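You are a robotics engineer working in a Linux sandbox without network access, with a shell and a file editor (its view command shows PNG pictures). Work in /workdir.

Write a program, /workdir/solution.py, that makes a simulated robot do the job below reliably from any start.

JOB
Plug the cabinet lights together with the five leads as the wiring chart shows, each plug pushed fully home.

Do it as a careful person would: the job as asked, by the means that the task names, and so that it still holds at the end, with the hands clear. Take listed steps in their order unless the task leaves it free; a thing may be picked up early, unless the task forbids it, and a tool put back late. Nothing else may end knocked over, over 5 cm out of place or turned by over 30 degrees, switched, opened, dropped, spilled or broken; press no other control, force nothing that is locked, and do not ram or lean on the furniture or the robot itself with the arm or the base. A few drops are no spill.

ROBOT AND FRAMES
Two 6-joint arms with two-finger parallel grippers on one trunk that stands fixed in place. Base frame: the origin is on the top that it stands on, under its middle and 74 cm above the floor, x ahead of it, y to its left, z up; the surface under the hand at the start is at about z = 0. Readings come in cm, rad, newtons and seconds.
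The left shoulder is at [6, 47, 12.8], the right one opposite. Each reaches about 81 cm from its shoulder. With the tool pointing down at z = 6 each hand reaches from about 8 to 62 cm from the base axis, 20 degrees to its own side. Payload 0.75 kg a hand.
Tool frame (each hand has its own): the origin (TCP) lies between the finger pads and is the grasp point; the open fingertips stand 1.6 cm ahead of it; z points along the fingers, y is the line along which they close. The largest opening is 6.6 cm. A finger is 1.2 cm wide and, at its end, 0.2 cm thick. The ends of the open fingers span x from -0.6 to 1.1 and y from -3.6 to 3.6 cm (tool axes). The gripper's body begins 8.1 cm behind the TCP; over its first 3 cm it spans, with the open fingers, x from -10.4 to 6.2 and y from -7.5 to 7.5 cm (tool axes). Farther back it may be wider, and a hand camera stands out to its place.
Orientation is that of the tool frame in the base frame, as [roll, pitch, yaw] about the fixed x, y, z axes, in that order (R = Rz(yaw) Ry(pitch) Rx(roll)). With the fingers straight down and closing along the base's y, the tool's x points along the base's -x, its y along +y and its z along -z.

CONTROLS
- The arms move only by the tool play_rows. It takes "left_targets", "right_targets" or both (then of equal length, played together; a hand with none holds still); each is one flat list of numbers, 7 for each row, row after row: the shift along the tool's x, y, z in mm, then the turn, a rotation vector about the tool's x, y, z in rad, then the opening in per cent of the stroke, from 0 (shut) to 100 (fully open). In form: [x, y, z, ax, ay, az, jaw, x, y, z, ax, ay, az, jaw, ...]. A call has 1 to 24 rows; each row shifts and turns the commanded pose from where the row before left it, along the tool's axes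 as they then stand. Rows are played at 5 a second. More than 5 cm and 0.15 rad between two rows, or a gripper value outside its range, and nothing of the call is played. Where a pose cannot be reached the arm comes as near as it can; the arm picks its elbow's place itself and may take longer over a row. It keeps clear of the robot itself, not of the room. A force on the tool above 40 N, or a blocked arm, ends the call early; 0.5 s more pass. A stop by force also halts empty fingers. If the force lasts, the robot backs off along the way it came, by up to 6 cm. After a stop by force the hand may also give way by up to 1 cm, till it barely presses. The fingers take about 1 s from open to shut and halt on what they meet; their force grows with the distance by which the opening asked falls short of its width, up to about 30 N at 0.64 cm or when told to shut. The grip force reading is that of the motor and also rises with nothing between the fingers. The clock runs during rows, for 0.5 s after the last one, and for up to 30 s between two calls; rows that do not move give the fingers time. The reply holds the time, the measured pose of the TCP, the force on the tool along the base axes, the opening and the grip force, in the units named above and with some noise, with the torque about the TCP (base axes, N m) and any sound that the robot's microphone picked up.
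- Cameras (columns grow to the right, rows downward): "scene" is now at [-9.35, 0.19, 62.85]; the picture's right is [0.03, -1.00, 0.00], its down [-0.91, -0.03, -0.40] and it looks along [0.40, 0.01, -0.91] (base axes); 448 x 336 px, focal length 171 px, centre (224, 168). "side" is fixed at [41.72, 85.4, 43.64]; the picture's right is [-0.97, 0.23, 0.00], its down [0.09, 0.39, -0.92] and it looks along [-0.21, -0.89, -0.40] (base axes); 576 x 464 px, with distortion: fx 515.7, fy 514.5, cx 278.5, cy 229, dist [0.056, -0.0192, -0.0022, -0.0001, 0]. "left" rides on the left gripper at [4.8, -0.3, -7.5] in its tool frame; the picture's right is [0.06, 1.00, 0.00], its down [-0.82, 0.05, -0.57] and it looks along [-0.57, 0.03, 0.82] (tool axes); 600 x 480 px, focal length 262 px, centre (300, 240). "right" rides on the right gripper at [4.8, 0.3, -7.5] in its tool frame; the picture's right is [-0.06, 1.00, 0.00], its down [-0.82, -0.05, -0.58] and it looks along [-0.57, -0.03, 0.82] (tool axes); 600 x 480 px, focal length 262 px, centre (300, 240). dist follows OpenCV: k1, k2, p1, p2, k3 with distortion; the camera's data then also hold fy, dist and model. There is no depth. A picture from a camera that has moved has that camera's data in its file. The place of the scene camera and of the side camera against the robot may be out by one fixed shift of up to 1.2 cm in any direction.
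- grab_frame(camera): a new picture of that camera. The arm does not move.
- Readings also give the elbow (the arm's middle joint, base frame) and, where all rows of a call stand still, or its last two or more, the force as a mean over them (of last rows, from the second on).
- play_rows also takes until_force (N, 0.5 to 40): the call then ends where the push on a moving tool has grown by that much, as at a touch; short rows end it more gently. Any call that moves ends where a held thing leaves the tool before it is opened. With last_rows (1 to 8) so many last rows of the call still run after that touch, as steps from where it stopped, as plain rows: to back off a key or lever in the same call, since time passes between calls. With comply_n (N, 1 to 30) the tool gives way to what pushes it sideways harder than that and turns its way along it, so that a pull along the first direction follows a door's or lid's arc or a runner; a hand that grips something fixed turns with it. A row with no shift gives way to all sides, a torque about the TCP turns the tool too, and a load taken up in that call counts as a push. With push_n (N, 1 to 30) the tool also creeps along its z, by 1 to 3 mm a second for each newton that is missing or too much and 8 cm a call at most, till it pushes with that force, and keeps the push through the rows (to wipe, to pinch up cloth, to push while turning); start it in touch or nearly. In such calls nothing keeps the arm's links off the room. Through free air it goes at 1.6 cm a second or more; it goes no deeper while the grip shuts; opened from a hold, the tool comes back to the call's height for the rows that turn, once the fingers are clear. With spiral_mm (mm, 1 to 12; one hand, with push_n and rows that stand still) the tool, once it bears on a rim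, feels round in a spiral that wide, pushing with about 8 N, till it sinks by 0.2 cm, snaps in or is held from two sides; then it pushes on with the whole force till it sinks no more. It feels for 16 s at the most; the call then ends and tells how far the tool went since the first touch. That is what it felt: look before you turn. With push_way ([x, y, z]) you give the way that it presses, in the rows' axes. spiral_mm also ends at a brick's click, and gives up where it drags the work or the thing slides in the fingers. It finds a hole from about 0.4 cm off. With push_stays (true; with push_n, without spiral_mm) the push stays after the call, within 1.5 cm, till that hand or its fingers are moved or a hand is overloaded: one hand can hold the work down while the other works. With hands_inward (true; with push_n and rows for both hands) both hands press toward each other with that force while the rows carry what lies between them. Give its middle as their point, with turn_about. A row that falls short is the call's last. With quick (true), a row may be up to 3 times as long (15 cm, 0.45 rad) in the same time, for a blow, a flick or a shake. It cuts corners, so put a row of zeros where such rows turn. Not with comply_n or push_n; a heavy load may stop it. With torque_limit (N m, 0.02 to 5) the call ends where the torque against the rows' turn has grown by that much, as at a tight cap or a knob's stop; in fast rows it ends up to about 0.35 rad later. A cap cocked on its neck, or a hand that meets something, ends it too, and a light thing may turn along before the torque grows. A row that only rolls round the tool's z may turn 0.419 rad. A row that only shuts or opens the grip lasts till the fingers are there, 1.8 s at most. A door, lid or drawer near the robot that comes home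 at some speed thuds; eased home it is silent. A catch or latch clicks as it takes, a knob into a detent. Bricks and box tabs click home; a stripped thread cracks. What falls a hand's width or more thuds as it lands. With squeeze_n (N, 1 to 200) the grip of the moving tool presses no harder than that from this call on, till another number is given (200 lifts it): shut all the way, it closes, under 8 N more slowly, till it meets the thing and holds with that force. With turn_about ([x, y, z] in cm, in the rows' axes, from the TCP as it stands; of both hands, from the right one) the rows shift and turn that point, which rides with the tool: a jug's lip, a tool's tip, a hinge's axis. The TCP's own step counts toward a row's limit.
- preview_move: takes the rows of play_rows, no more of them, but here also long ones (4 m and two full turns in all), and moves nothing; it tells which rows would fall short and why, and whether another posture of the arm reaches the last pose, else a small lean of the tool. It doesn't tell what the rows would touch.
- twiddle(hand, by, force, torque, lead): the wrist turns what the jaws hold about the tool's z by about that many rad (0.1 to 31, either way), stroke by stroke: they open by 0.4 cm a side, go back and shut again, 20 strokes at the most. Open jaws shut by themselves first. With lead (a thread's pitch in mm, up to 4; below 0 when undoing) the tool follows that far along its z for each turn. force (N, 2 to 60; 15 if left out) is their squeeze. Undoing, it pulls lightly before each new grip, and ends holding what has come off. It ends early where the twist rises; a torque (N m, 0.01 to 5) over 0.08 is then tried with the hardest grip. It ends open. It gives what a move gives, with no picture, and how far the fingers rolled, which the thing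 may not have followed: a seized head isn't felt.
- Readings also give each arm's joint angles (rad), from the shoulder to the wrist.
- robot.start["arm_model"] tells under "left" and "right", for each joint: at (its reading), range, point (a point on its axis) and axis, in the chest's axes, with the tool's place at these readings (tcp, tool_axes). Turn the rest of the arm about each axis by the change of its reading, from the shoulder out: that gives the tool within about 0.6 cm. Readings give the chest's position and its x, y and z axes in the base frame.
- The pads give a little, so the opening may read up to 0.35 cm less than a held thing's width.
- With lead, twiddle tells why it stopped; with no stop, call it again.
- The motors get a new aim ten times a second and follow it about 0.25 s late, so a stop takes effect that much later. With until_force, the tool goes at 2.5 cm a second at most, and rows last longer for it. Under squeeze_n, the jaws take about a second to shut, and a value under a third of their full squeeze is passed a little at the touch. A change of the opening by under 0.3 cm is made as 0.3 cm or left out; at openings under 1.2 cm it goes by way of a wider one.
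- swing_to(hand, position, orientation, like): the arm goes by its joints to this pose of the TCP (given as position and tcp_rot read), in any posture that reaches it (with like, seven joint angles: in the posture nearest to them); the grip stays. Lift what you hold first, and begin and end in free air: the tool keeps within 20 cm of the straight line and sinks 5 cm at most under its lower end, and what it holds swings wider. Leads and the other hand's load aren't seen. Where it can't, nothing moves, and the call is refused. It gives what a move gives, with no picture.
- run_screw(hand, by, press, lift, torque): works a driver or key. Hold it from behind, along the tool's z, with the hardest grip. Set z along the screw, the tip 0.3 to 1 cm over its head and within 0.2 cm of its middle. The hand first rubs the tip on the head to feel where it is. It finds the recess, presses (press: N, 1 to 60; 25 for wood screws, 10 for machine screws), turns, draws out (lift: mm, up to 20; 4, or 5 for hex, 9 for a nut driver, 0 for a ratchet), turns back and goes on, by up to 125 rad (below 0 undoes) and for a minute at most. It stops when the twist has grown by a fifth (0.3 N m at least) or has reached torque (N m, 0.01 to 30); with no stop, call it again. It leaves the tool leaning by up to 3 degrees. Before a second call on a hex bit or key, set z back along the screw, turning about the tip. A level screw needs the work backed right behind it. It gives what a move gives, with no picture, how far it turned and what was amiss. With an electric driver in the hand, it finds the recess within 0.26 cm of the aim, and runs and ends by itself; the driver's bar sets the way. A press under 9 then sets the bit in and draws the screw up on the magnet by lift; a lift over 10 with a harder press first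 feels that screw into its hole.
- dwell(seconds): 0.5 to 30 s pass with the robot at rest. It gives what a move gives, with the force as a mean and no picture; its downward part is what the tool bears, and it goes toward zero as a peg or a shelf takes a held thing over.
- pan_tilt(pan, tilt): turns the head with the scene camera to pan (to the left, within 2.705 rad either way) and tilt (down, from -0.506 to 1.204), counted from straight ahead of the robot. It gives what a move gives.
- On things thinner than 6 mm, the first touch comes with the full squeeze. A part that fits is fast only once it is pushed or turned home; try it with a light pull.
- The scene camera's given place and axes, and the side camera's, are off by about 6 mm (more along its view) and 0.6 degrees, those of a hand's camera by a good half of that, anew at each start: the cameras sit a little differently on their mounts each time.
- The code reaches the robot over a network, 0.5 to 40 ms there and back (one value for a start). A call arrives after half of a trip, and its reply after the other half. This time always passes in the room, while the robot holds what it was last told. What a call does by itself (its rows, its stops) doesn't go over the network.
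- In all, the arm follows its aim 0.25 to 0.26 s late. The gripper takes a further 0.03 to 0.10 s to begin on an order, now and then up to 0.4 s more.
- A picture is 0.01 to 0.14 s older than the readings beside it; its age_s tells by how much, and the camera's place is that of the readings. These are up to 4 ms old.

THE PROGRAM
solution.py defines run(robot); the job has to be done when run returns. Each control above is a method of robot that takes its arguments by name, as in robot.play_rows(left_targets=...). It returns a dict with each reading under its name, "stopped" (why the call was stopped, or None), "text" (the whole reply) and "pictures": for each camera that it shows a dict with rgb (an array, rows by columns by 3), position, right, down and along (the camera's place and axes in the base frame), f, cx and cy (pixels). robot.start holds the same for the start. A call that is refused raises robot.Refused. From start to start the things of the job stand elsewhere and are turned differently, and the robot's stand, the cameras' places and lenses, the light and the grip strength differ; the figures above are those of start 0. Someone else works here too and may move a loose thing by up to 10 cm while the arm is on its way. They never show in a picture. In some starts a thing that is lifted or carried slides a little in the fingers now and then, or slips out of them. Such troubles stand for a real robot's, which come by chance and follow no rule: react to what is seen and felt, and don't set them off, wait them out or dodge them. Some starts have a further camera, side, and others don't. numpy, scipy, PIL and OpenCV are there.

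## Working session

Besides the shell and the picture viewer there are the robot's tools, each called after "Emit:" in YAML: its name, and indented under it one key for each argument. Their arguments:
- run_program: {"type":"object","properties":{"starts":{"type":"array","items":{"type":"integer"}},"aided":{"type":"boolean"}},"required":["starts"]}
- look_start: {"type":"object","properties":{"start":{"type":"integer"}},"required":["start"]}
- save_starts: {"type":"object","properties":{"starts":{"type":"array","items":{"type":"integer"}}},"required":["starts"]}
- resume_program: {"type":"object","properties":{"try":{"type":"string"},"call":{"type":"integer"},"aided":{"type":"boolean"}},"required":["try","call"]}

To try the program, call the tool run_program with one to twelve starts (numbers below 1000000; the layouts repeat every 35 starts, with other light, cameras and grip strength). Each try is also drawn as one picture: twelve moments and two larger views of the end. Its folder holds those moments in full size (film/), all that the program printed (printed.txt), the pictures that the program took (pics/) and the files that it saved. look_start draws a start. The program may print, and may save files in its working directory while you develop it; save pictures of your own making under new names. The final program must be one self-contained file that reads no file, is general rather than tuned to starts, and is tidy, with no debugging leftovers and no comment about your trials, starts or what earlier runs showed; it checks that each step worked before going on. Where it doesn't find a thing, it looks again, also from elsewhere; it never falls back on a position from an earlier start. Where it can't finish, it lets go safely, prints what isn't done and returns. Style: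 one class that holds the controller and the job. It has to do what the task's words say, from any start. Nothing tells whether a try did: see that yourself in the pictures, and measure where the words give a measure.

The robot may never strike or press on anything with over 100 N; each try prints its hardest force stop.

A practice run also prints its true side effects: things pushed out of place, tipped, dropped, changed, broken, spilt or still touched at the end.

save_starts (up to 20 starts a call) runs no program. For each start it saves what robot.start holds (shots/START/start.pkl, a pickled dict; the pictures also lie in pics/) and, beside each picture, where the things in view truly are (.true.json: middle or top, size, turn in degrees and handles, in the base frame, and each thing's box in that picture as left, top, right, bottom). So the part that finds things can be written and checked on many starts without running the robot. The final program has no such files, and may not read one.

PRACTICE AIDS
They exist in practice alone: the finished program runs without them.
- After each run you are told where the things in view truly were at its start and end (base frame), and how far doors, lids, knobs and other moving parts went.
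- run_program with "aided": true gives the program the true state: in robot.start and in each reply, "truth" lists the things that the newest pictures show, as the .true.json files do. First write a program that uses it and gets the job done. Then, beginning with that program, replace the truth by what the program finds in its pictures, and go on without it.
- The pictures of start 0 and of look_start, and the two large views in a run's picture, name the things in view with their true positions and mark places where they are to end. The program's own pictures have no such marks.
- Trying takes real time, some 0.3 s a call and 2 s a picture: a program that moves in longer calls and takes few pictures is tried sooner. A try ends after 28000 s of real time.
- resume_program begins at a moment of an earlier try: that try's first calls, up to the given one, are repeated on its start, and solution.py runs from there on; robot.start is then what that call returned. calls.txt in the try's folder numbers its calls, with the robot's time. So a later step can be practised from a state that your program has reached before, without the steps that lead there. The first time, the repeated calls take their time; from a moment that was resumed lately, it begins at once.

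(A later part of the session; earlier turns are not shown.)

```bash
        """Lifts what is held, giving its cord slack, and brings it over the goal. Puts it back if the cord is caught."""
        start, width = self.tool(hand), self.state[hand + "_width"]
        back = np.r_[towards - start[:2, 3], 0]
        lifted = self.raised(self.frame(back * 3 / max(np.linalg.norm(back), 3)) @ start, CARRY_HEIGHT)
        if self.posture(hand, lifted) is None or self.room(lifted, width) < 0.2:
            lifted = self.raised(start, CARRY_HEIGHT)
        if (self.glide(hand, self.frame([0, 0, 2.5]) @ start, lifted, step=1.0, rows=3)
                and self.travel(hand, self.raised(goal, CARRY_HEIGHT), step=1.5, rows=2)
                and self.state[hand + "_width"] > 0.6 * width):
            return True
        if self.state[hand + "_width"] > 0.12:
            self.travel(hand, self.raised(start, self.tool(hand)[2, 3]), step=1.5)
            self.glide(hand, self.frame([0, 0, 0.4]) @ start, step=1.0)
        self.let_go(hand)
        return False

    def lay_down(self, hand, goal):
        """Carries what is held to a place on the table, and lets go of it. Tells whether it got there."""
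        if not self.carry(hand, goal, goal[:2, 3]):
            return False
        self.glide(hand, goal, step=1.0)
        self.let_go(hand)
        return True

    # ------------------------------------------------------------------ plugging in

    def pin(self, hand, mouth, held):
        """Where the held pin's tip is, seen from a socket's mouth."""
        return self.apply(np.linalg.inv(mouth) @ self.tool(hand) @ held, [PIN, 0, 0])

    def press(self, hand, mouth, held, roll):
        """Steers the pin up to the socket and pushes for as long as it gives way. Tells whether it snapped home."""
        snaps, depths = self.snaps, []
        for depth, gain in RUN_UP:
            aside = (1 - gain) * self.pin(hand, mouth, held) * [0, 1, 1]
            self.edge_on(hand, self.at_socket(mouth @ self.frame(aside), held, roll, depth))
        for force in np.arange(0, FULL_PUSH - 1, PUSH_STEP):
            x, y, z = self.pin(hand, mouth, held)
            depths.append(x)
            self.robot.note("press", force=force, depth=x, off=np.array([y, z]))
            if self.snaps > snaps or force >= 10 and x < 0.5 and x - depths[-4] < 0.05:
                break
            # A shoulder that trails by much soon counts as blocked, so the rest of the push then comes at once.
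            strained = abs(self.arms[hand].command[0] - self.joints(hand)[0]) > 0.112
            goal = self.frame(mouth[:3, :3] @ [0.05, -0.3 * y, -0.3 * z]) @ self.tool(hand)
            if not self.edge_on(hand, goal, (FULL_PUSH - force if strained else PUSH_STEP) * mouth[:3, 0]) or strained:
                break
        self.relax(hand)
        return self.snaps > snaps

    def wiggle(self, hand, mouth, held, roll):
        """Shoves a plug that sticks in its socket, turned a little this way and that. Tells whether it snapped home."""
        snaps = self.snaps
        for turn in WIGGLES:
            turned = mouth @ self.frame(turn=[0, *turn])
            self.edge_on(hand, self.at_socket(turned, held, roll, self.pin(hand, mouth, held)[0]), FULL_PUSH * mouth[:3, 0])
            self.relax(hand)
            if self.snaps > snaps:
                return True
        return False

    def push_home(self, hand, name, roll):
        """Takes a fresh grip on a plug that stands in its socket, and shoves it. Tells whether it is still there."""
        mouth, held = self.socket(name), self.usual_hold()
        for _ in range(3):
            if not self.clasp(hand, self.at_socket(mouth, held, roll, 0.65), (0.9, 1.75)):
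                return False
            snapped = self.wiggle(hand, mouth, held, roll)
            self.let_go(hand)
            if snapped:
                self.unsure.discard(name)
                return True
        self.unsure.add(name)
        return True

    def plug_in(self, hand, name, held, roll):
        """Brings the held plug home in the socket and lets go of it, trying round about where it misses."""
        mouth = self.socket(name)
        for attempt in range(3):
            aim = mouth @ self.frame([0, *RETRIES[self.misses[name] % len(RETRIES)]]) if attempt else mouth
            self.misses[name] += attempt > 0
            if not self.glide(hand, *[self.at_socket(aim, held, roll, depth) for depth in (-2.6, -1.5)], step=0.8):
                return False
            view = self.look(hand)
            hole = self.see_hole(view, mouth, 0.4, np.ones(view.rgb.shape[:2]))
            self.robot.note("aim", hole=None if hole is None else self.apply(np.linalg.inv(mouth), hole), held=held, mouth=mouth)
            if hole is not None:
                aim = self.frame(0.6 * (hole - mouth[:3, 3])) @ aim
            home = self.press(hand, aim, held, roll)
            self.look(hand)  # dev
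            if not home:
                depth = self.pin(hand, aim, held)[0]
                self.glide(hand, self.frame(-1.2 * mouth[:3, 0]) @ self.tool(hand), step=0.5)
                if self.pin(hand, aim, held)[0] < depth - 0.55:
                    continue
                self.relax(hand)
                home = self.wiggle(hand, aim, held, roll)
            self.let_go(hand)
            return home or self.push_home(hand, name, roll)
        return False
E
cat > src/70_plan.py <<'E'
    # ------------------------------------------------------------------ choosing the next move

    def open_sockets(self, lead):
        """The sockets that a loose end of this lead may go into, each with the socket for its other end."""
        pairs = [pair for colour, *names in CHART if colour == lead.colour for pair in (names, names[::-1])]
        return [(name, other) for name, other in pairs if name not in self.plugged
                and (other == lead.ends[0].socket if lead.ends[0].socket else other not in self.plugged)]

    def landing(self, at, yaw, inner):
        """How much of any lead lies where the fingertips come down on both sides of a place."""
        spots = np.array(list(product(np.linspace(-0.6, 0.4, 6), np.outer([-1, 1], np.linspace(inner, 1.4, 4)).ravel())))
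        places = at + spots[:, :1] * self.way(yaw) + spots[:, 1:] * self.way(yaw + np.pi / 2)
        return np.sort(self.sample(self.table.any, places))[-3:].mean()

    def crowding(self, plug):
        """What other leads and earlier setbacks add to the cost of gripping a plug, and how low the fingers may go."""
        beside = self.landing(plug.at, plug.yaw, 1.0) > 0.6
        top = plug.at + np.linspace(-1.1, 1.1, 12)[:, None] * self.way(plug.yaw)
        covered = max(self.sample(self.table.tints[..., k], top).max() for k in (1, 2) if COLOURS[k] != plug.colour) > 0.6
        touching = any(end is not plug and not end.socket and np.linalg.norm(end.at - plug.at) < 2
                       for lead in self.leads for end in lead.ends)
        return 3 * beside + 14 * covered + 4 * touching + self.setback(plug.at), 0.5 if beside else 0.17

    def setback(self, at):
        return sum(5 * (np.linalg.norm(place - at, axis=-1) < 1.5) for place in self.setbacks)

    def best_lean(self, hand, plug, turn=0.0):
        best = (np.inf, None)
        for cost, (roll, pitch, yaw) in LEANS:
            if cost < best[0]:
                lean = (roll, pitch, yaw + turn)
                cost += self.effort(hand, self.grip_pose([*plug.at, HALF, 0, 0, plug.yaw], lean))
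                best = min(best, (cost, lean), key=lambda choice: choice[0])
        return best

    def best_roll(self, hand, name, pitch=0.0):
        """The cost of plugging into this socket with this hand, and the roll about the pin that it takes."""
        mouth = self.socket(name)
        basic = 0.05 * abs(mouth[1, 3] - self.arms[hand].points[0][1]) + 3 * self.failures[hand, name]
        return min((basic + 12 * abs(roll) + self.effort(hand, self.at_socket(mouth, self.usual_hold(pitch), roll, 0.5)), roll)
                   for roll in (0, -0.2 * HANDS[hand]))

    def awkward(self, hand, at, yaw):
        """A rough cost of having the hand down at such places and headings."""
        out = at - self.arms[hand].points[0][:2]
        reach, turn = np.linalg.norm(out, axis=-1), np.abs(self.wrap(yaw - np.arctan2(out[..., 1], out[..., 0])))
        to_rail = (self.rail[:2, 3] - at) @ self.rail[:2, 0]
        to_post = np.linalg.norm(at + 2 * self.way(yaw) - POSTS[3][0], axis=-1)
        return 2 * np.maximum([reach - 54, 22 - reach, 6 - to_rail, 15 - to_post, 8 * (turn - 2.6)], 0).sum(0)

    def clutter(self, lead):
        """What it costs a plug of this lead to come to rest at each cell, among the other leads."""
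        others = np.uint8(self.table.any > 0.6)
        own = np.r_[[lead.ends[0].at], lead.course, [lead.ends[1].at]]
        cv2.polylines(others, [np.int32((own - GRID[0, 0]) / CELL)[:, ::-1].copy()], False, 0, 17)
        return 25 * cv2.GaussianBlur(np.float32(others), (0, 0), 15)

    def in_loops(self, at):
        """How far these places lie where each lead of the chart will hang, from 0 to 1."""
        x, y = np.moveaxis((at - self.rail[:2, 3]) @ self.rail[:2, :2], -1, 0)
        within = [np.minimum(SOCKETS[first] - y, y - SOCKETS[second]) for _, first, second in CHART]
        return np.stack([np.clip(1 + side / 4, 0, 1) * np.clip((17 + x) / 4, 0, 1) for side in within], -1)

    def dragged(self, end, puller, length):
        """How a loose plug comes to lie when its cord is pulled to a place."""
        away = end.at - puller
        far = np.linalg.norm(away, axis=-1)
        return Item(at=puller + away * np.minimum(length / far, 1)[..., None],
                    yaw=np.where(far < length, end.yaw, np.arctan2(away[..., 1], away[..., 0])))

    def later(self, lead, plug, name):
        """A rough cost of taking a plug to this socket, once it lies as foreseen."""
        costs = [self.awkward(hand, plug.at, plug.yaw) + self.table.sockets[hand, name][0] for hand in HANDS]
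        return np.minimum(np.min(costs, axis=0), SHIFT_COST + 6) + self.sample(lead.clutter, plug.at)

    def prospect(self, lead, move, costs, first, second, name, other):
        """What it comes to if this move is made, a first plug goes into the named socket and the second follows."""
        covers = self.in_loops(first.at)
        if other not in self.plugged:
            second = self.dragged(second, self.apply(self.socket(name), [-6, 0, 0])[:2], CORDS[lead.colour] + 1)
            costs, covers = costs + self.later(lead, second, other), covers + self.in_loops(second.at)
        job = next(k for k, row in enumerate(CHART) if name in row)
        return Item(move=move, job=job, costs=np.atleast_1d(costs), covers=COVER_COST * np.atleast_2d(covers))

    def insertions(self, lead):
        """The prospects of taking one of this lead's plugs straight to a socket."""
        for (plug, partner), hand in product((lead.ends, lead.ends[::-1]), HANDS):
            gripping, lean = self.best_lean(hand, plug) if plug.score and not plug.socket else (np.inf, None)
            for name, other in self.open_sockets(lead) if lean else []:
                crowding, lowest = self.crowding(plug)
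                plugging, roll = self.best_roll(hand, name, lean[1]) if lean[1] else self.table.sockets[hand, name]
                cost = crowding + gripping + plugging + 0.03 * np.linalg.norm(self.socket(name)[:2, 3] - plug.at)
                move = Item(lead=lead, plug=plug, partner=partner, hand=hand, at=plug.at, lean=lean, lowest=lowest,
                            along=0, turn=0, socket=name, roll=roll)
                yield self.prospect(lead, move, cost + 0.2 * lead.doubt, plug, partner, name, other)

    def holds(self, lead, plug, partner, course):
        """The ways to take hold of a lead at or near a plug, whose cord takes this course."""
        for hand, turn in product(HANDS, (0, np.pi)):
            hold = dict(lead=lead, plug=plug, partner=partner, hand=hand, turn=turn, socket=None)
            if plug.score:
                (crowding, lowest), (cost, lean) = self.crowding(plug), self.best_lean(hand, plug, turn)
                yield Item(**hold, cost=cost + crowding, at=plug.at, yaw=plug.yaw, along=0, lean=lean, lowest=lowest)
            for k in range(3, len(course) - 12, 3):
                step = course[k - 2] - course[k + 2]
                yaw, along = np.arctan2(step[1], step[0]), 0.4 * k - BOOT
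                own = self.sample(self.table.tints[..., COLOURS.index(lead.colour)], course[k - 2:k + 3]).min()
                cost = 3 + 0.25 * along + 10 * (self.landing(course[k], yaw, 0.55) > 0.6) + 10 * (own < 0.5)
                cost += self.setback(course[k]) + self.effort(hand, self.tool_pose(*course[k], FINGERTIP, 0, 0, yaw + turn))
                yield Item(**hold, cost=cost, at=course[k], yaw=yaw, along=along)

    def shifts(self, hold, cost):
        """The prospects of laying a lead down elsewhere by this hold, for each of the resting places."""
        lead, partner, length = hold.lead, hold.partner, CORDS[hold.lead.colour] - hold.along
        away = RESTS - partner.at - BOOT * self.way(partner.yaw)
        yaws, slack = np.arctan2(away[:, 1], away[:, 0]), length - np.linalg.norm(away, axis=1)
        plug = Item(at=RESTS + hold.along * self.way(yaws), yaw=yaws) if hold.along < 7 else self.dragged(hold.plug, RESTS, hold.along)
        costs = cost + 2 * self.awkward(hold.hand, RESTS, yaws + hold.turn) + 0.04 * np.linalg.norm(RESTS - hold.at, axis=1)
        costs += 0.1 * np.maximum(slack - 10, 0) + 10 * (np.linalg.norm(plug.at - hold.plug.at, axis=1) < 4) + self.setback(plug.at)
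        costs += 100 * (slack < 3) if partner.socket else 0
        move, moved = Item(**{**vars(hold), "socket": None}, yaws=yaws + hold.turn), self.dragged(partner, RESTS, length + 4)
        for name, other in self.open_sockets(lead):
            for first, second in [(plug, moved), (moved, plug)][:1 if partner.socket else 2]:
                yield self.prospect(lead, move, costs + self.later(lead, first, name), first, second, name, other)

    def prospects(self, lead):
        lead.clutter = self.clutter(lead)
        found = list(self.insertions(lead))
        for (plug, partner), course in ((lead.ends, lead.course), (lead.ends[::-1], lead.course[::-1])):
            holds = [] if plug.socket else sorted(self.holds(lead, plug, partner, course), key=lambda hold: hold.cost)
            for hold in holds[:3]:
                found += self.shifts(hold, SHIFT_COST + hold.cost + 3 * self.shifted[lead.colour] + 0.2 * lead.doubt)
        return [prospect for prospect in found if np.isfinite(prospect.costs).any()]

    @staticmethod
    def cheapest(prospects, done):
        """The best of these prospects when these jobs come before it: its cost, itself and its resting place's number."""
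        totals = [prospect.costs + prospect.covers[:, list(done)].sum(1) for prospect in prospects]
        best = np.argmin([total.min() for total in totals])
        return totals[best].min(), prospects[best], totals[best].argmin()

    def best_order(self, prospects, left, done, known):
        """The cheapest way to finish the leads that are left: its cost, and a prospect with a resting place for each."""
        if (left, done) not in known:
            choices = []
            for k, job in product(left, set(range(len(CHART))) - done):
                fitting = [prospect for prospect in prospects[k] if prospect.job == job]
                if fitting:
                    cost, *step = self.cheapest(fitting, done)
                    rest, steps = self.best_order(prospects, left - {k}, done | {job}, known)
                    waiting = sum(bool(self.leads[other].ends[0].socket) for other in left - {k})
                    choices.append((cost + 8 * waiting + 0.9 * rest, [step, *steps]))
            known[left, done] = min(choices, key=lambda choice: choice[0], default=(40 * len(left), []))
        return known[left, done]

    def can_rest(self, prospect, index):
        """Works out the pose in which a shift ends. Rules the place out if the hand can't take that pose."""
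        move = prospect.move
        move.goal = self.tool_pose(*RESTS[index], 2.2, 0, 0, move.yaws[index])
        if np.isinf(self.effort(move.hand, move.goal)):
            prospect.costs[index] = np.inf
        return np.isfinite(prospect.costs[index])

    def next_move(self):
        """The first move of the best order, or a later shift whose lead would be covered by then."""
        self.table.sockets = {(hand, name): self.best_roll(hand, name) for hand in HANDS for name in set(SOCKETS) - self.plugged}
        prospects = [self.prospects(lead) for lead in self.leads]
        for _ in range(40):
            steps = self.best_order(prospects, frozenset(range(len(prospects))), frozenset(), {})[1]
            if not steps:
                break
            early = [(prospect, index) for k, (prospect, index) in enumerate(steps) if not prospect.move.socket
                     and any(self.in_loops(prospect.move.at)[before.job] > 0.3 for before, _ in steps[:k])]
            prospect, index = (early + steps)[0]
            self.steps = steps  # dev
            if prospect.move.socket or self.can_rest(prospect, index):
                return prospect.move
        return None

    def resting_pose(self, move):
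        """Where to lay down a plug that didn't go in, or None."""
        partner = move.partner
        if not partner.socket:
            partner = Item(**vars(self.dragged(partner, self.socket(move.socket)[:2, 3], CORDS[move.lead.colour] + 4)), socket=None)
        prospects = list(self.shifts(Item(**{**vars(move), "partner": partner}), 0))
        for _ in range(40):
            _, prospect, index = self.cheapest(prospects, [])
            if self.can_rest(prospect, index):
                return prospect.move.goal
        return None
E
cat > src/80_job.py <<'E'
    # ------------------------------------------------------------------ the job

    def scan(self, hand, stances):
        """Views from these stances, which are given for the left hand, with angles in degrees."""
        self.park("left" if hand == "right" else "right")
        self.rise(hand, 12)
        self.anchor(hand)
        self.arms[hand].jaw, side, views = STROKE, HANDS[hand], []
        for x, y, z, roll, pitch, yaw in stances:
            if self.travel(hand, self.tool_pose(x, side * y, z, *np.radians([side * roll, pitch, side * yaw])), step=4.0):
                views.append(self.look(hand))
        return views

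    def survey(self, first, aside):
        """Views of the whole table, starting with that hand, from stances that are moved aside by so much."""
        stances = np.add(SURVEY, [0, aside, 0, 0, 0, 0])
        return [view for hand in sorted(HANDS, key=lambda hand: hand != first) for view in self.scan(hand, stances)]

    def get_bearings(self):
        """Learns the arms' errors and finds the rail. Gives views of the table, or None."""
        for hand in HANDS:
            self.anchor(hand)
        table, close = [], []
        for attempt in range(2):
            for hand in HANDS:
                table += self.scan(hand, np.add(SURVEY, [0, 3 * attempt, 2 * attempt, 0, 0, 0]))
                close += self.scan(hand, np.add(CLOSE_SCAN, [0, 4 * attempt, attempt, 0, 0, 0]))
            if self.calibrate(table + close) < 0.4 and self.find_rail(table + close):
                return table
        return None

    def take_stock(self, views):
        """Finds which plugs are still in their sockets, and how the unfinished leads lie."""
        for colour, *names in CHART:
            for name in self.plugged & set(names):
                if self.is_empty(views, name, colour):
                    self.plugged.remove(name)
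        tints, seen = self.chart(views)
        self.leads = self.find_leads(tints, seen)
        self.table = Item(tints=tints, any=tints.max(2))

    def connect(self, move):
        """Takes a plug to its socket. One that sits badly in the fingers or won't go in is laid down in the open."""
        hand, partner = move.hand, move.partner
        held = self.take_plug(hand, move.plug, move.lean, move.lowest)
        if held is None:
            return False
        self.look(hand)  # dev
        self.robot.note("held", held=held)
        if self.state[hand + "_width"] < 1.17:
            slack = partner.at + 3 * BOOT * self.way(partner.yaw) if partner.socket else move.at - 5 * self.way(move.plug.yaw)
            if not self.carry(hand, self.at_socket(self.socket(move.socket), held, move.roll, -2.6), slack):
                return False
            if self.plug_in(hand, move.socket, held, move.roll):
                self.plugged.add(move.socket)
                return True
            self.failures[hand, move.socket] += 1
        if 0.12 < self.state[hand + "_width"] < 1.9:
            self.glide(hand, self.frame(-1.5 * self.rail[:3, 0]) @ self.tool(hand), step=0.8)
            goal = self.resting_pose(move)
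            if goal is not None:
                self.lay_down(hand, goal)
                return False
        self.let_go(hand)
        return False

    def shift(self, move):
        """Moves a lead, by its plug or by its cord, to where it is easier to take."""
        self.shifted[move.lead.colour] += 1
        if move.along:
            taken = self.take_cord(move.hand, move, move.lead.colour)
        else:
            taken = self.take_plug(move.hand, move.plug, move.lean, move.lowest) is not None
        return taken and self.lay_down(move.hand, move.goal)

    def work(self):
        views = self.get_bearings()
        if views is None:
            print("The rail's sockets could not be found.")
            return
        stalled, hand = 0, "left"
        for _ in range(MOVES):
            self.take_stock(views)
            move = self.next_move()
            self.robot.note("plan", tints=cv2.imencode(".png", np.uint8(255 * self.table.tints))[1], leads=[Item(**{k: v for k, v in vars(l).items() if k != "clutter"}) for l in self.leads], move=move and Item(**{**vars(move), "lead": Item(**{k: v for k, v in vars(move.lead).items() if k != "clutter"})}), plugged=set(self.plugged), arms=pickle.dumps(self.arms), rail=self.rail, setbacks=list(self.setbacks), order=[(p.job, bool(p.move.socket), p.costs[i]) for p, i in getattr(self, "steps", [])], more=dict(misses=self.misses.copy(), failures=self.failures.copy(), shifted=self.shifted.copy(), unsure=set(self.unsure)))
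            if len(self.plugged) == len(SOCKETS) or stalled > 14:
                break
            stalled += 1
            if move is not None:
                hand = move.hand
                if not (self.connect(move) if move.socket else self.shift(move)):
                    self.setbacks.append(move.at)
                elif move.socket:
                    stalled, self.setbacks = 0, []
                    self.shifted.clear()
            views = self.survey(hand, (0, 2, -2)[stalled % 3])

    def run(self):
        self.work()
        for hand in HANDS:
            self.park(hand)
        for colour, *names in CHART:
            if not self.plugged >= set(names):
                print(f"Not done: the {colour} lead from {names[0]} to {names[1]}.")
        for name in self.unsure & self.plugged:
            print(f"The plug in {name} wasn't heard to snap home.")
E
python3 - <<'E'
def sub(f,a,b):
    s=open(f).read(); assert s.count(a)==1,(f,a,s.count(a)); open(f,'w').write(s.replace(a,b))
H='src/10_head.py'
sub(H,'''        self.setbacks, self.misses, self.snaps = [], Counter(), 0
        self.unsure = set()
''','''        self.table, self.unsure, self.snaps, self.setbacks = None, set(), 0, []
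        self.misses, self.failures, self.shifted = Counter(), Counter(), Counter()
''')
sub(H,'''SHIFT_COST, COVER_COST = 8, 8
''','''SHIFT_COST, COVER_COST = 8, 8
RESTS = np.array(list(product(range(13, 26, 3), range(-36, 37, 3))), float)
MOVES = 26
''')
sub('src/50_leads.py','''            leads += [Item(colour=colour, ends=[ends[i] for i in used], course=course, doubt=cost) for cost, used, course in best[1]]
''','''            for cost, used, course in best[1]:
                step = course[-1] - course[-4]
                hidden = Item(colour=colour, at=course[-1], yaw=np.arctan2(step[1], step[0]), score=0, socket=None)
                leads.append(Item(colour=colour, ends=[*(ends[i] for i in used), hidden][:2], course=course, doubt=cost))
''')
sub('src/50_leads.py','''    def find_leads(''','''    def is_empty(self, views, name, colour):
        """Whether the views show that no plug of this colour stands in the socket."""
        top = self.apply(self.seated(name), list(product(np.linspace(-1, 1, 6), (-0.3, 0, 0.3), (HALF,))))
        shares = []
        for view in views:
            pixels = self.project(view, top).T[::-1]
            if np.linalg.norm(view.camera[:3, 3] - top[0]) < 38 and ndimage.map_coordinates(self.arms[view.hand].free, pixels, order=0).all():
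                shares.append(ndimage.map_coordinates(self.tints(view)[..., COLOURS.index(colour)], pixels, order=1).mean())
        return len(shares) > 1 and np.percentile(shares, 75) < 0.62

    def find_leads(''')
sub('src/35_maps.py','''        return ndimage.map_coordinates(chart, np.moveaxis(cells, -1, 0), order=1)''','''        return ndimage.map_coordinates(chart, cells.reshape(-1, 2).T, order=1).reshape(cells.shape[:-1])''')
sub('tools/job.py',"'shift','settle')","'shift','wiggle','push_home','lay_down')")
E
python3 tools/build.py && cat > tmp/e1.py <<'E'
from d1 import *
import time
def fix(s,t):
    for l in s.leads:
        if len(l.ends)<2:
            st=l.course[-1]-l.course[-4]; l.ends.append(Item(colour=l.colour,at=l.course[-1],yaw=np.arctan2(st[1],st[0]),score=0,socket=None))
    s.setbacks=[]; s.table=Item(tints=t,any=t.max(2))
def say(s,p,i):
    m=p.move; return '%s:%s(%.0f,%.0f)%s$%.0f'%(m.hand[0],m.lead.colour[0],*m.plug.at,'>'+m.socket[:3]+m.socket[-2:] if m.socket else ' a%.0f to(%.0f,%.0f) job%d'%(m.along,*RESTS[i],p.job),p.costs[i])
if __name__=='__main__':
  for d,c in [('015_start%d'%k,57) for k in range(9)]+[('015_start7',795),('015_start6',686),('015_start6',787),('015_start4',811),('015_start1',560)]:
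    s,t,kw=at_plan(d,c); fix(s,t); t0=time.time(); m=s.next_move()
    print(d[-1],c,'%.1fs'%(time.time()-t0),' | '.join(('*' if p.move is m else '')+say(s,p,i) for p,i in s.steps))
E
./py tmp/e1.py
```

```text
0 57 4.9s *r:w(23,1)>lig A$6 | l:w(30,20)>spl B$7 | l:w(18,12)>spl C$11 | l:r(11,32) a6 to(25,30) job4$18 | l:y(12,-7) a0 to(16,27) job3$19
1 57 4.6s *r:w(28,4)>lig A$5 | r:w(30,-19)>lig B$6 | l:r(15,30)>driUT$6 | r:w(15,-30)>lig C$12 | r:y(27,-34) a0 to(13,-6) job3$28
2 57 4.8s l:y(8,4)>senUT$8 | r:w(28,-1)>lig A$5 | l:w(31,26)>spl C$7 | l:w(16,13)>spl B$5 | *l:r(22,16) a0 to(16,0) job4$11
3 57 5.1s r:w(19,-12)>lig A$6 | r:w(29,-19)>lig B$4 | l:r(23,13) a0 to(16,3) job4$15 | l:y(14,-3) a0 to(19,24) job3$15 | *l:w(23,1) a0 to(16,6) job2$15
4 57 3.1s r:w(28,-22)>lig C$11 | *l:y(20,-12) a0 to(19,27) job3$19 | r:w(23,-35)>lig B$16 | r:w(15,3)>lig A$10 | l:r(9,7)>senIN$17
5 57 3.2s r:y(23,-13)>splIN$12 | l:w(30,32)>spl A$13 | l:w(27,17)>spl B$11 | l:r(13,21)>driUT$11 | *l:w(27,3) a0 to(13,9) job2$17
6 57 4.3s r:w(31,-16)>lig B$7 | l:r(9,25)>driUT$6 | r:w(27,6)>lig C$11 | *l:y(25,-7) a0 to(22,30) job3$16 | l:w(16,8)>spl A$6
7 57 3.9s l:r(21,23)>driUT$4 | r:w(24,-3)>lig A$11 | r:w(33,-23)>lig C$11 | r:w(8,-30) a5 to(25,-33) job1$17 | *r:y(26,-14) a0 to(13,-12) job3$27
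8 57 4.6s *r:w(24,-6)>lig A$5 | r:w(29,-21)>lig B$6 | l:r(8,24)>driUT$6 | r:w(28,-35)>lig C$5 | l:y(17,-5) a0 to(25,36) job3$18
7 795 1.9s r:w(31,6) a4 to(25,0) job2$16 | r:w(8,-30) a5 to(25,-33) job1$17 | *r:y(26,-14) a0 to(13,-12) job3$25
6 686 0.6s *l:y(25,-7) a0 to(22,30) job3$18
6 787 0.2s *r:y(29,-12) a0 to(16,0) job3$17
4 811 0.2s *r:w(28,7) a12 to(13,-18) job2$18
1 560 0.6s *l:y(18,-10) a0 to(25,33) job3$16
```

```bash
cd /workdir && ls && ls src tools && wc -l src/*.py
```

```text
core.py
pics
py
runs
shots
solution.py
src
start0
tmp
tools
src:
10_head.py
20_motion.py
30_calib.py
35_maps.py
40_rail.py
50_leads.py
55_plug.py
60_hands.py
70_plan.py
80_job.py

tools:
base0.py
base1.py
build.py
calls.py
clasps.py
crop.py
devwrap.py
exp1.py
exp2.py
exp3.py
exp4.py
fit1.py
fit2.py
fit3.py
job.py
joints.py
lib.py
mont.py
ortho.py
ortho2.py
plans.py
presses.py
quiet.txt
rep.py
res7.py
resume.py
scan.py
sfm.py
   71 src/10_head.py
  226 src/20_motion.py
  170 src/30_calib.py
   78 src/35_maps.py
   70 src/40_rail.py
  129 src/50_leads.py
   82 src/55_plug.py
  226 src/60_hands.py
  190 src/70_plan.py
  106 src/80_job.py
 1348 total
```

```bash
cd /workdir && cat src/10_head.py src/20_motion.py
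```

```text
"""Plugs the cabinet lights together with the five leads, as the wiring chart shows."""
from collections import Counter
from contextlib import suppress
from itertools import combinations, product
from types import SimpleNamespace as Item

import cv2
import numpy as np
from scipy import ndimage
from scipy.optimize import least_squares
from scipy.spatial.transform import Rotation

HANDS = {"left": 1, "right": -1}
JOINTS = [0, 1, 3, 4, 5, 6]
STROKE = 6.6
FINGERTIP = 1.6
DOWN = np.diag([-1.0, 1.0, -1.0, 1.0])
MARGINS = np.array([0.05, 0.05, 0.51, 0.05, 0.03, 0.05])
# How far a joint's command may lead or trail it before friction lets it move (rad), and its stiffness (N m / rad).
SLACK = np.array([5, 10, 7, 2.3, 1.2, 5]) / 1000
DROOP = np.array([0, -16, -12, 0, 0, 0]) / 1000
STIFFNESS = np.array([79, 170, 183, 61, 160, 12])
# How far an arm may differ from its readings: six joint offsets and the sag of four joints (rad),
# a shift of its foot and of its tool (cm), and a turn of its tool (rad).
ERROR_SIZES = np.array([0.05] * 6 + [0.015] * 4 + [0.3] * 3 + [0.2] * 3 + [0.01] * 3)
COLOURS = ("white", "yellow", "red")
# The sockets along the rail (cm, to the left), and the pairs of them that the chart joins.
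SOCKETS = {"driver OUT": 22.5, "sensor IN": 17, "sensor OUT": 13, "splitter IN": 8, "splitter A": 4,
           "splitter B": 0, "splitter C": -4, "light A": -11, "light B": -19, "light C": -27}
CHART = [("white", "splitter A", "light A"), ("white", "splitter B", "light B"), ("white", "splitter C", "light C"),
         ("yellow", "sensor OUT", "splitter IN"), ("red", "driver OUT", "sensor IN")]
SOCKET_HEIGHT = 3.45
# A plug along its own axis, from the middle of its body (cm), and the cords' lengths between the boots.
BOOT, BODY, PIN, HALF = -2.4, 1.2, 2.2, 0.6
CORDS = {"white": 36.4, "yellow": 21.7, "red": 21.7}
# Ways to lean the hand on a plug (roll, pitch, yaw), with what each costs, and the jaw's opening round a plug.
LEANS = [(0, (0, 0, 0)), (1, (0, 0, 0.2)), (1, (0, 0, -0.2)), (2, (0, -0.25, 0)), (4, (0.2, 0, 0)), (4, (-0.2, 0, 0))]
OPENING = 2.2
CARRY_HEIGHT = 8.5
# A pin's way into its socket: depths (cm), each with the share of the sideways error that is put right on the way there.
RUN_UP = [(-1.0, 1.0), (-0.6, 0.7), (-0.3, 0.6), (0, 0.6), (0.3, 0.5)]
PUSH_STEP, FULL_PUSH = 2.5, 28
# Where to aim after a miss (cm, sideways and up), and how to turn a plug that sticks in its socket (rad, pitch and yaw).
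RETRIES = [(0, 0.18), (0, -0.18), (0.18, 0), (-0.18, 0), (0, 0.35), (0, -0.35)]
WIGGLES = [(0, 0.06), (0, -0.06), (0, 0)]
# What it costs to move a lead before plugging it in, and to let a cord hang over a plug that is still loose.
SHIFT_COST, COVER_COST = 8, 8
RESTS = np.array(list(product(range(13, 26, 3), range(-36, 37, 3))), float)
MOVES = 26
# The robot's own parts that stand on the table: place, radius and height.
POSTS = [((0, 0), 4.8, 3), ((6, 47), 10.3, 3), ((6, -47), 10.3, 3), ((-1, 0), 4.5, 70), ((6, 47), 8, 20), ((6, -47), 8, 20)]
# Where the left hand looks from (x, y, z, roll, pitch, yaw in degrees); the right hand mirrors them.
SURVEY = [(32, 9, 20, 0, 0, 0), (22, 9, 20, 0, 0, 0), (17, 9, 20, 0, 15, 0),
          (17, 29, 20, 0, 15, 0), (22, 31, 20, 0, 0, 0), (32, 31, 20, 0, 0, 0)]
CLOSE_SCAN = [(28, 24, 11, 0, -30, 0), (28, 12, 11, 0, -30, 0), (28, -1, 11, -10, -30, 0), (25, 3, 9, 0, 0, 80),
              (25, 8, 9, 0, 0, -70), (25, 14, 9, 0, 0, 0), (25, 24, 9, 0, 0, 70)]
# The table seen from above, in cells: GRID[row, column] is the place (x, y) of a cell.
CELL = 0.1
GRID = np.stack(np.meshgrid(np.arange(-8, 48, CELL), np.arange(-60, 60, CELL), indexing="ij"), -1)


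class CabinetWiring:
    def __init__(self, robot):
        self.robot = robot
        self.state = robot.start
        self.arms = {hand: self.new_arm(hand) for hand in HANDS}
        self.stencils = self.plug_stencils()
        self.parts = self.plug_parts()
        self.rail, self.plugged, self.leads = None, set(), []
        self.table, self.unsure, self.snaps, self.setbacks = None, set(), 0, []
        self.misses, self.failures, self.shifted = Counter(), Counter(), Counter()
    # ------------------------------------------------------------------ geometry

    @staticmethod
    def frame(position=(0, 0, 0), turn=None):
        pose = np.eye(4)
        pose[:3, 3] = position
        if turn is not None:
            turn = np.asarray(turn, float)
            pose[:3, :3] = Rotation.from_rotvec(turn).as_matrix() if turn.ndim == 1 else turn
        return pose

    @staticmethod
    def apply(pose, points):
        return np.asarray(points, float) @ pose[:3, :3].T + pose[:3, 3]

    @staticmethod
    def turn_between(a, b):
        return Rotation.from_matrix(b[:3, :3] @ a[:3, :3].T).as_rotvec()

    @staticmethod
    def way(yaw):
        return np.stack([np.cos(yaw), np.sin(yaw)], -1)

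    @staticmethod
    def wrap(angle):
        return (angle + np.pi) % (2 * np.pi) - np.pi

    @staticmethod
    def heading(pose):
        return np.arctan2(pose[1, 0], pose[0, 0])

    def posed(self, stance):
        """The pose for a stance, which is x, y, z, roll, pitch and yaw."""
        return self.frame(stance[:3], Rotation.from_euler("xyz", stance[3:6]).as_matrix())

    @staticmethod
    def stance(pose):
        return np.r_[pose[:3, 3], Rotation.from_matrix(pose[:3, :3]).as_euler("xyz")]

    def tool_pose(self, x, y, z, roll=0.0, pitch=0.0, yaw=0.0):
        """The tool pointing down with its camera facing along yaw, then pitched and rolled."""
        return self.posed([x, y, z, roll, pitch, yaw]) @ DOWN

    # ------------------------------------------------------------------ the arms

    def new_arm(self, hand):
        start = self.robot.start
        model = start["arm_model"][hand]
        chest = self.frame(start["chest position"], np.array(start["chest axes"]).T)
        axes = np.array(model["axis"])[JOINTS] @ chest[:3, :3].T
        tool = Rotation.from_matrix(np.array(model["tool_axes"]).T).as_matrix()
        mount = np.linalg.inv(self.read_pose(hand)) @ self.given_pose(start["pictures"][hand])
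        return Item(axes=axes / np.linalg.norm(axes, axis=1)[:, None],
                    points=self.apply(chest, np.array(model["point"])[JOINTS]),
                    at=np.array(model["at"])[JOINTS], limits=np.array(model["range"])[JOINTS],
                    tool=chest @ self.frame(model["tcp"], tool), errors=np.zeros(len(ERROR_SIZES)),
                    given_mount=mount, mount=mount.copy(), command=None, bias=np.zeros(6), jaw=STROKE, free=None, wood=None)

    def chain(self, hand, q):
        """The tool's pose and the joints' axes and places at the joint angles q."""
        arm = self.arms[hand]
        turns = Rotation.from_rotvec(arm.axes * (q - arm.at)[:, None]).as_matrix()
        pose, axes, points = np.eye(4), np.empty((6, 3)), np.empty((6, 3))
        for j, turn in enumerate(turns):
            axes[j] = pose[:3, :3] @ arm.axes[j]
            points[j] = pose[:3, :3] @ arm.points[j] + pose[:3, 3]
            pose[:3, 3] += pose[:3, :3] @ (arm.points[j] - turn @ arm.points[j])
            pose[:3, :3] = pose[:3, :3] @ turn
        return pose @ arm.tool, axes, points

    def levers(self, hand, q):
        """How the arm's weight bears on each joint, as a share of a long lever."""
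        pose, axes, points = self.chain(hand, q)
        arms = 0.6 * points[4] + 0.4 * pose[:3, 3] - points
        return (arms[:, 0] * axes[:, 1] - arms[:, 1] * axes[:, 0]) / 40

    def true_pose(self, hand, q, levers=None):
        """Where the tool truly is when the joints read q."""
        errors = self.arms[hand].errors
        levers = self.levers(hand, q) if levers is None else levers
        pose = self.chain(hand, q + errors[:6] + np.r_[0, errors[6:10], 0] * levers)[0]
        pose[:3, 3] += errors[10:13]
        return pose @ self.frame(errors[13:16], errors[16:19])

    def jacobian(self, hand, q, point):
        _, axes, points = self.chain(hand, q)
        return np.r_[np.cross(axes, point - points).T, axes.T]

    def solve(self, hand, goal, q, truly=True):
        """The joint angles near q at which the tool has that pose, truly or by its readings; None if there are none."""
        q, scale = np.array(q, float), np.repeat([1, 20], 3)
        for _ in range(30):
            pose = self.true_pose(hand, q) if truly else self.chain(hand, q)[0]
            error = scale * np.r_[goal[:3, 3] - pose[:3, 3], self.turn_between(pose, goal)]
            if np.abs(error).max() < 2e-3:
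                return q
            jacobian = scale[:, None] * self.jacobian(hand, q, pose[:3, 3])
            step = np.linalg.solve(jacobian.T @ jacobian + 0.05 * np.eye(6), jacobian.T @ error)
            q += step * min(1.0, 0.4 / np.abs(step).max())
        return None

    def bearing(self, hand, place):
        shoulder = self.arms[hand].points[0]
        return np.arctan2(place[1] - shoulder[1], place[0] - shoulder[0])

    def posture(self, hand, goal):
        """The joint angles for a pose that points roughly down, or None if it is out of reach."""
        arm, bearing = self.arms[hand], self.bearing(hand, goal[:3, 3])
        if np.linalg.norm(goal[:3, 3] - 18 * goal[:3, 2] - arm.points[1]) > 68:
            return None
        roll = self.wrap(bearing - self.heading(goal @ DOWN))
        q = self.solve(hand, goal, [-HANDS[hand] * bearing, 0.3, 1.4, 0, 1.4, -HANDS[hand] * roll])
        if q is None or np.any(q < arm.limits[:, 0] + MARGINS) or np.any(q > arm.limits[:, 1] - MARGINS):
            return None
        return q

    def read_pose(self, hand):
        turn = Rotation.from_euler("xyz", self.state[hand + "_tcp_rot"]).as_matrix()
        return self.frame(self.state[hand + "_position"], turn)

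    def joints(self, hand):
        """The joint angles, refined by the finer readings of the tool's pose."""
        coarse = np.array(self.state[hand + "_joint angles"])[JOINTS]
        fine = self.solve(hand, self.read_pose(hand), coarse, truly=False)
        return coarse if fine is None else fine

    def tool(self, hand):
        return self.true_pose(hand, self.joints(hand))

    def anchor(self, hand):
        """Makes the commanded pose known by naming it outright."""
        self.arms[hand].command = self.command(hand, self.joints(hand), 0)
        stance = self.stance(self.chain(hand, self.arms[hand].command)[0]).tolist()
        with suppress(self.robot.Refused):
            self.state = self.robot.swing_to(hand=hand, position=stance[:3], orientation=stance[3:],
                                             like=list(self.state[hand + "_joint angles"]))

    def play(self, hand, commands, hold=0):
        """Plays commanded joint angles as rows of the allowed size. Tells whether all were played."""
        arm = self.arms[hand]
        jaw = float(np.clip(100 * arm.jaw / STROKE, 0, 100))
        rows = []
        for command in commands:
            step = np.linalg.inv(self.chain(hand, arm.command)[0]) @ self.chain(hand, command)[0]
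            turn = Rotation.from_matrix(step[:3, :3]).as_rotvec()
            count = int(max(np.linalg.norm(step[:3, 3]) / 4.5, np.linalg.norm(turn) / 0.145)) + 1
            for k in range(count):
                shift = Rotation.from_rotvec(-turn * k / count).apply(step[:3, 3]) * 10 / count
                rows.append([*shift, *(turn / count), jaw])
            arm.command = command
        rows += [[0, 0, 0, 0, 0, 0, jaw]] * hold
        for first in range(0, len(rows), 24):
            targets = [float(value) for row in rows[first:first + 24] for value in row]
            self.state = self.robot.play_rows(**{hand + "_targets": targets})
            self.snaps += "snap" in self.state["text"]
            if self.state["stopped"]:
                arm.command = self.joints(hand)
                return False
            if "out of reach" in self.state["text"]:
                self.anchor(hand)
                return False
        return True

    def set_jaw(self, hand, width):
        self.arms[hand].jaw = width
        self.play(hand, [], hold=2)
        return self.state[hand + "_width"]

    def command(self, hand, q, ways):
        """What to command so that the joints, moving these ways (-1 to 1), come to rest at q."""
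        return q + DROOP * self.levers(hand, q) + self.arms[hand].bias + SLACK * ways

    def drive(self, hand, postures, hold=1):
        """Takes the joints through these postures, and learns a little of how they stand to their command."""
        last = before = self.joints(hand)
        commands = []
        for q in postures:
            ways = np.clip((q - last) / 0.001, -1, 1)
            commands.append(self.command(hand, q, ways))
            last = q
        if not self.play(hand, commands, hold):
            return False
        moved = (np.abs(ways) == 1) & (np.abs(last - before) > 0.02)
        self.arms[hand].bias += 0.25 * moved * np.clip(last - self.joints(hand), -0.006, 0.006)
        return True

    def edge_on(self, hand, goal, force=np.zeros(3)):
        """Adds to the command what the joints lack for a pose close by, and what they give under a further push."""
        q = self.joints(hand)
        wanted = self.solve(hand, goal, q)
        give = self.jacobian(hand, q, self.apply(goal, [0, 0, FINGERTIP]))[:3].T @ force / 100 / STIFFNESS
        return wanted is not None and self.play(hand, [self.arms[hand].command + wanted - q + give])

    def relax(self, hand):
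        """Takes the strain off the arm."""
        self.play(hand, [self.command(hand, self.joints(hand), 0)], hold=1)

    def route(self, hand, start, goal, step):
        """The postures along a straight way between two poses, the wrist turning within its range."""
        a, b = self.stance(start @ DOWN), self.stance(goal @ DOWN)
        for stance in (a, b):
            stance[5] = self.wrap(stance[5] - self.bearing(hand, stance))
        count = int(max(np.linalg.norm(b[:3] - a[:3]) / step, np.abs(b[3:] - a[3:]).max() / min(0.13, 0.1 * step))) + 1
        postures = []
        for stance in np.linspace(a, b, count + 1)[1:]:
            stance[5] += self.bearing(hand, stance)
            postures.append(self.posture(hand, self.tool_pose(*stance)))
        return [q for q in postures if q is not None] if postures[-1] is not None else []

    def glide(self, hand, *goals, step=3.0, rows=99):
        """Moves along straight lines through these poses, and stops if the tool is held back after so many rows.

        Tells whether the tool got to the last pose."""
        postures = []
        for start, goal in zip((self.tool(hand), *goals), goals):
            route = self.route(hand, start, goal, step)
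            if not route:
                return False
            postures += route
        for first in range(0, len(postures), rows):
            stretch = postures[first:first + rows]
            if not self.drive(hand, stretch, hold=first + rows >= len(postures)):
                return False
            if np.linalg.norm((self.tool(hand) - self.true_pose(hand, stretch[-1]))[:3, 3]) > 1.5:
                return False
        return True
```

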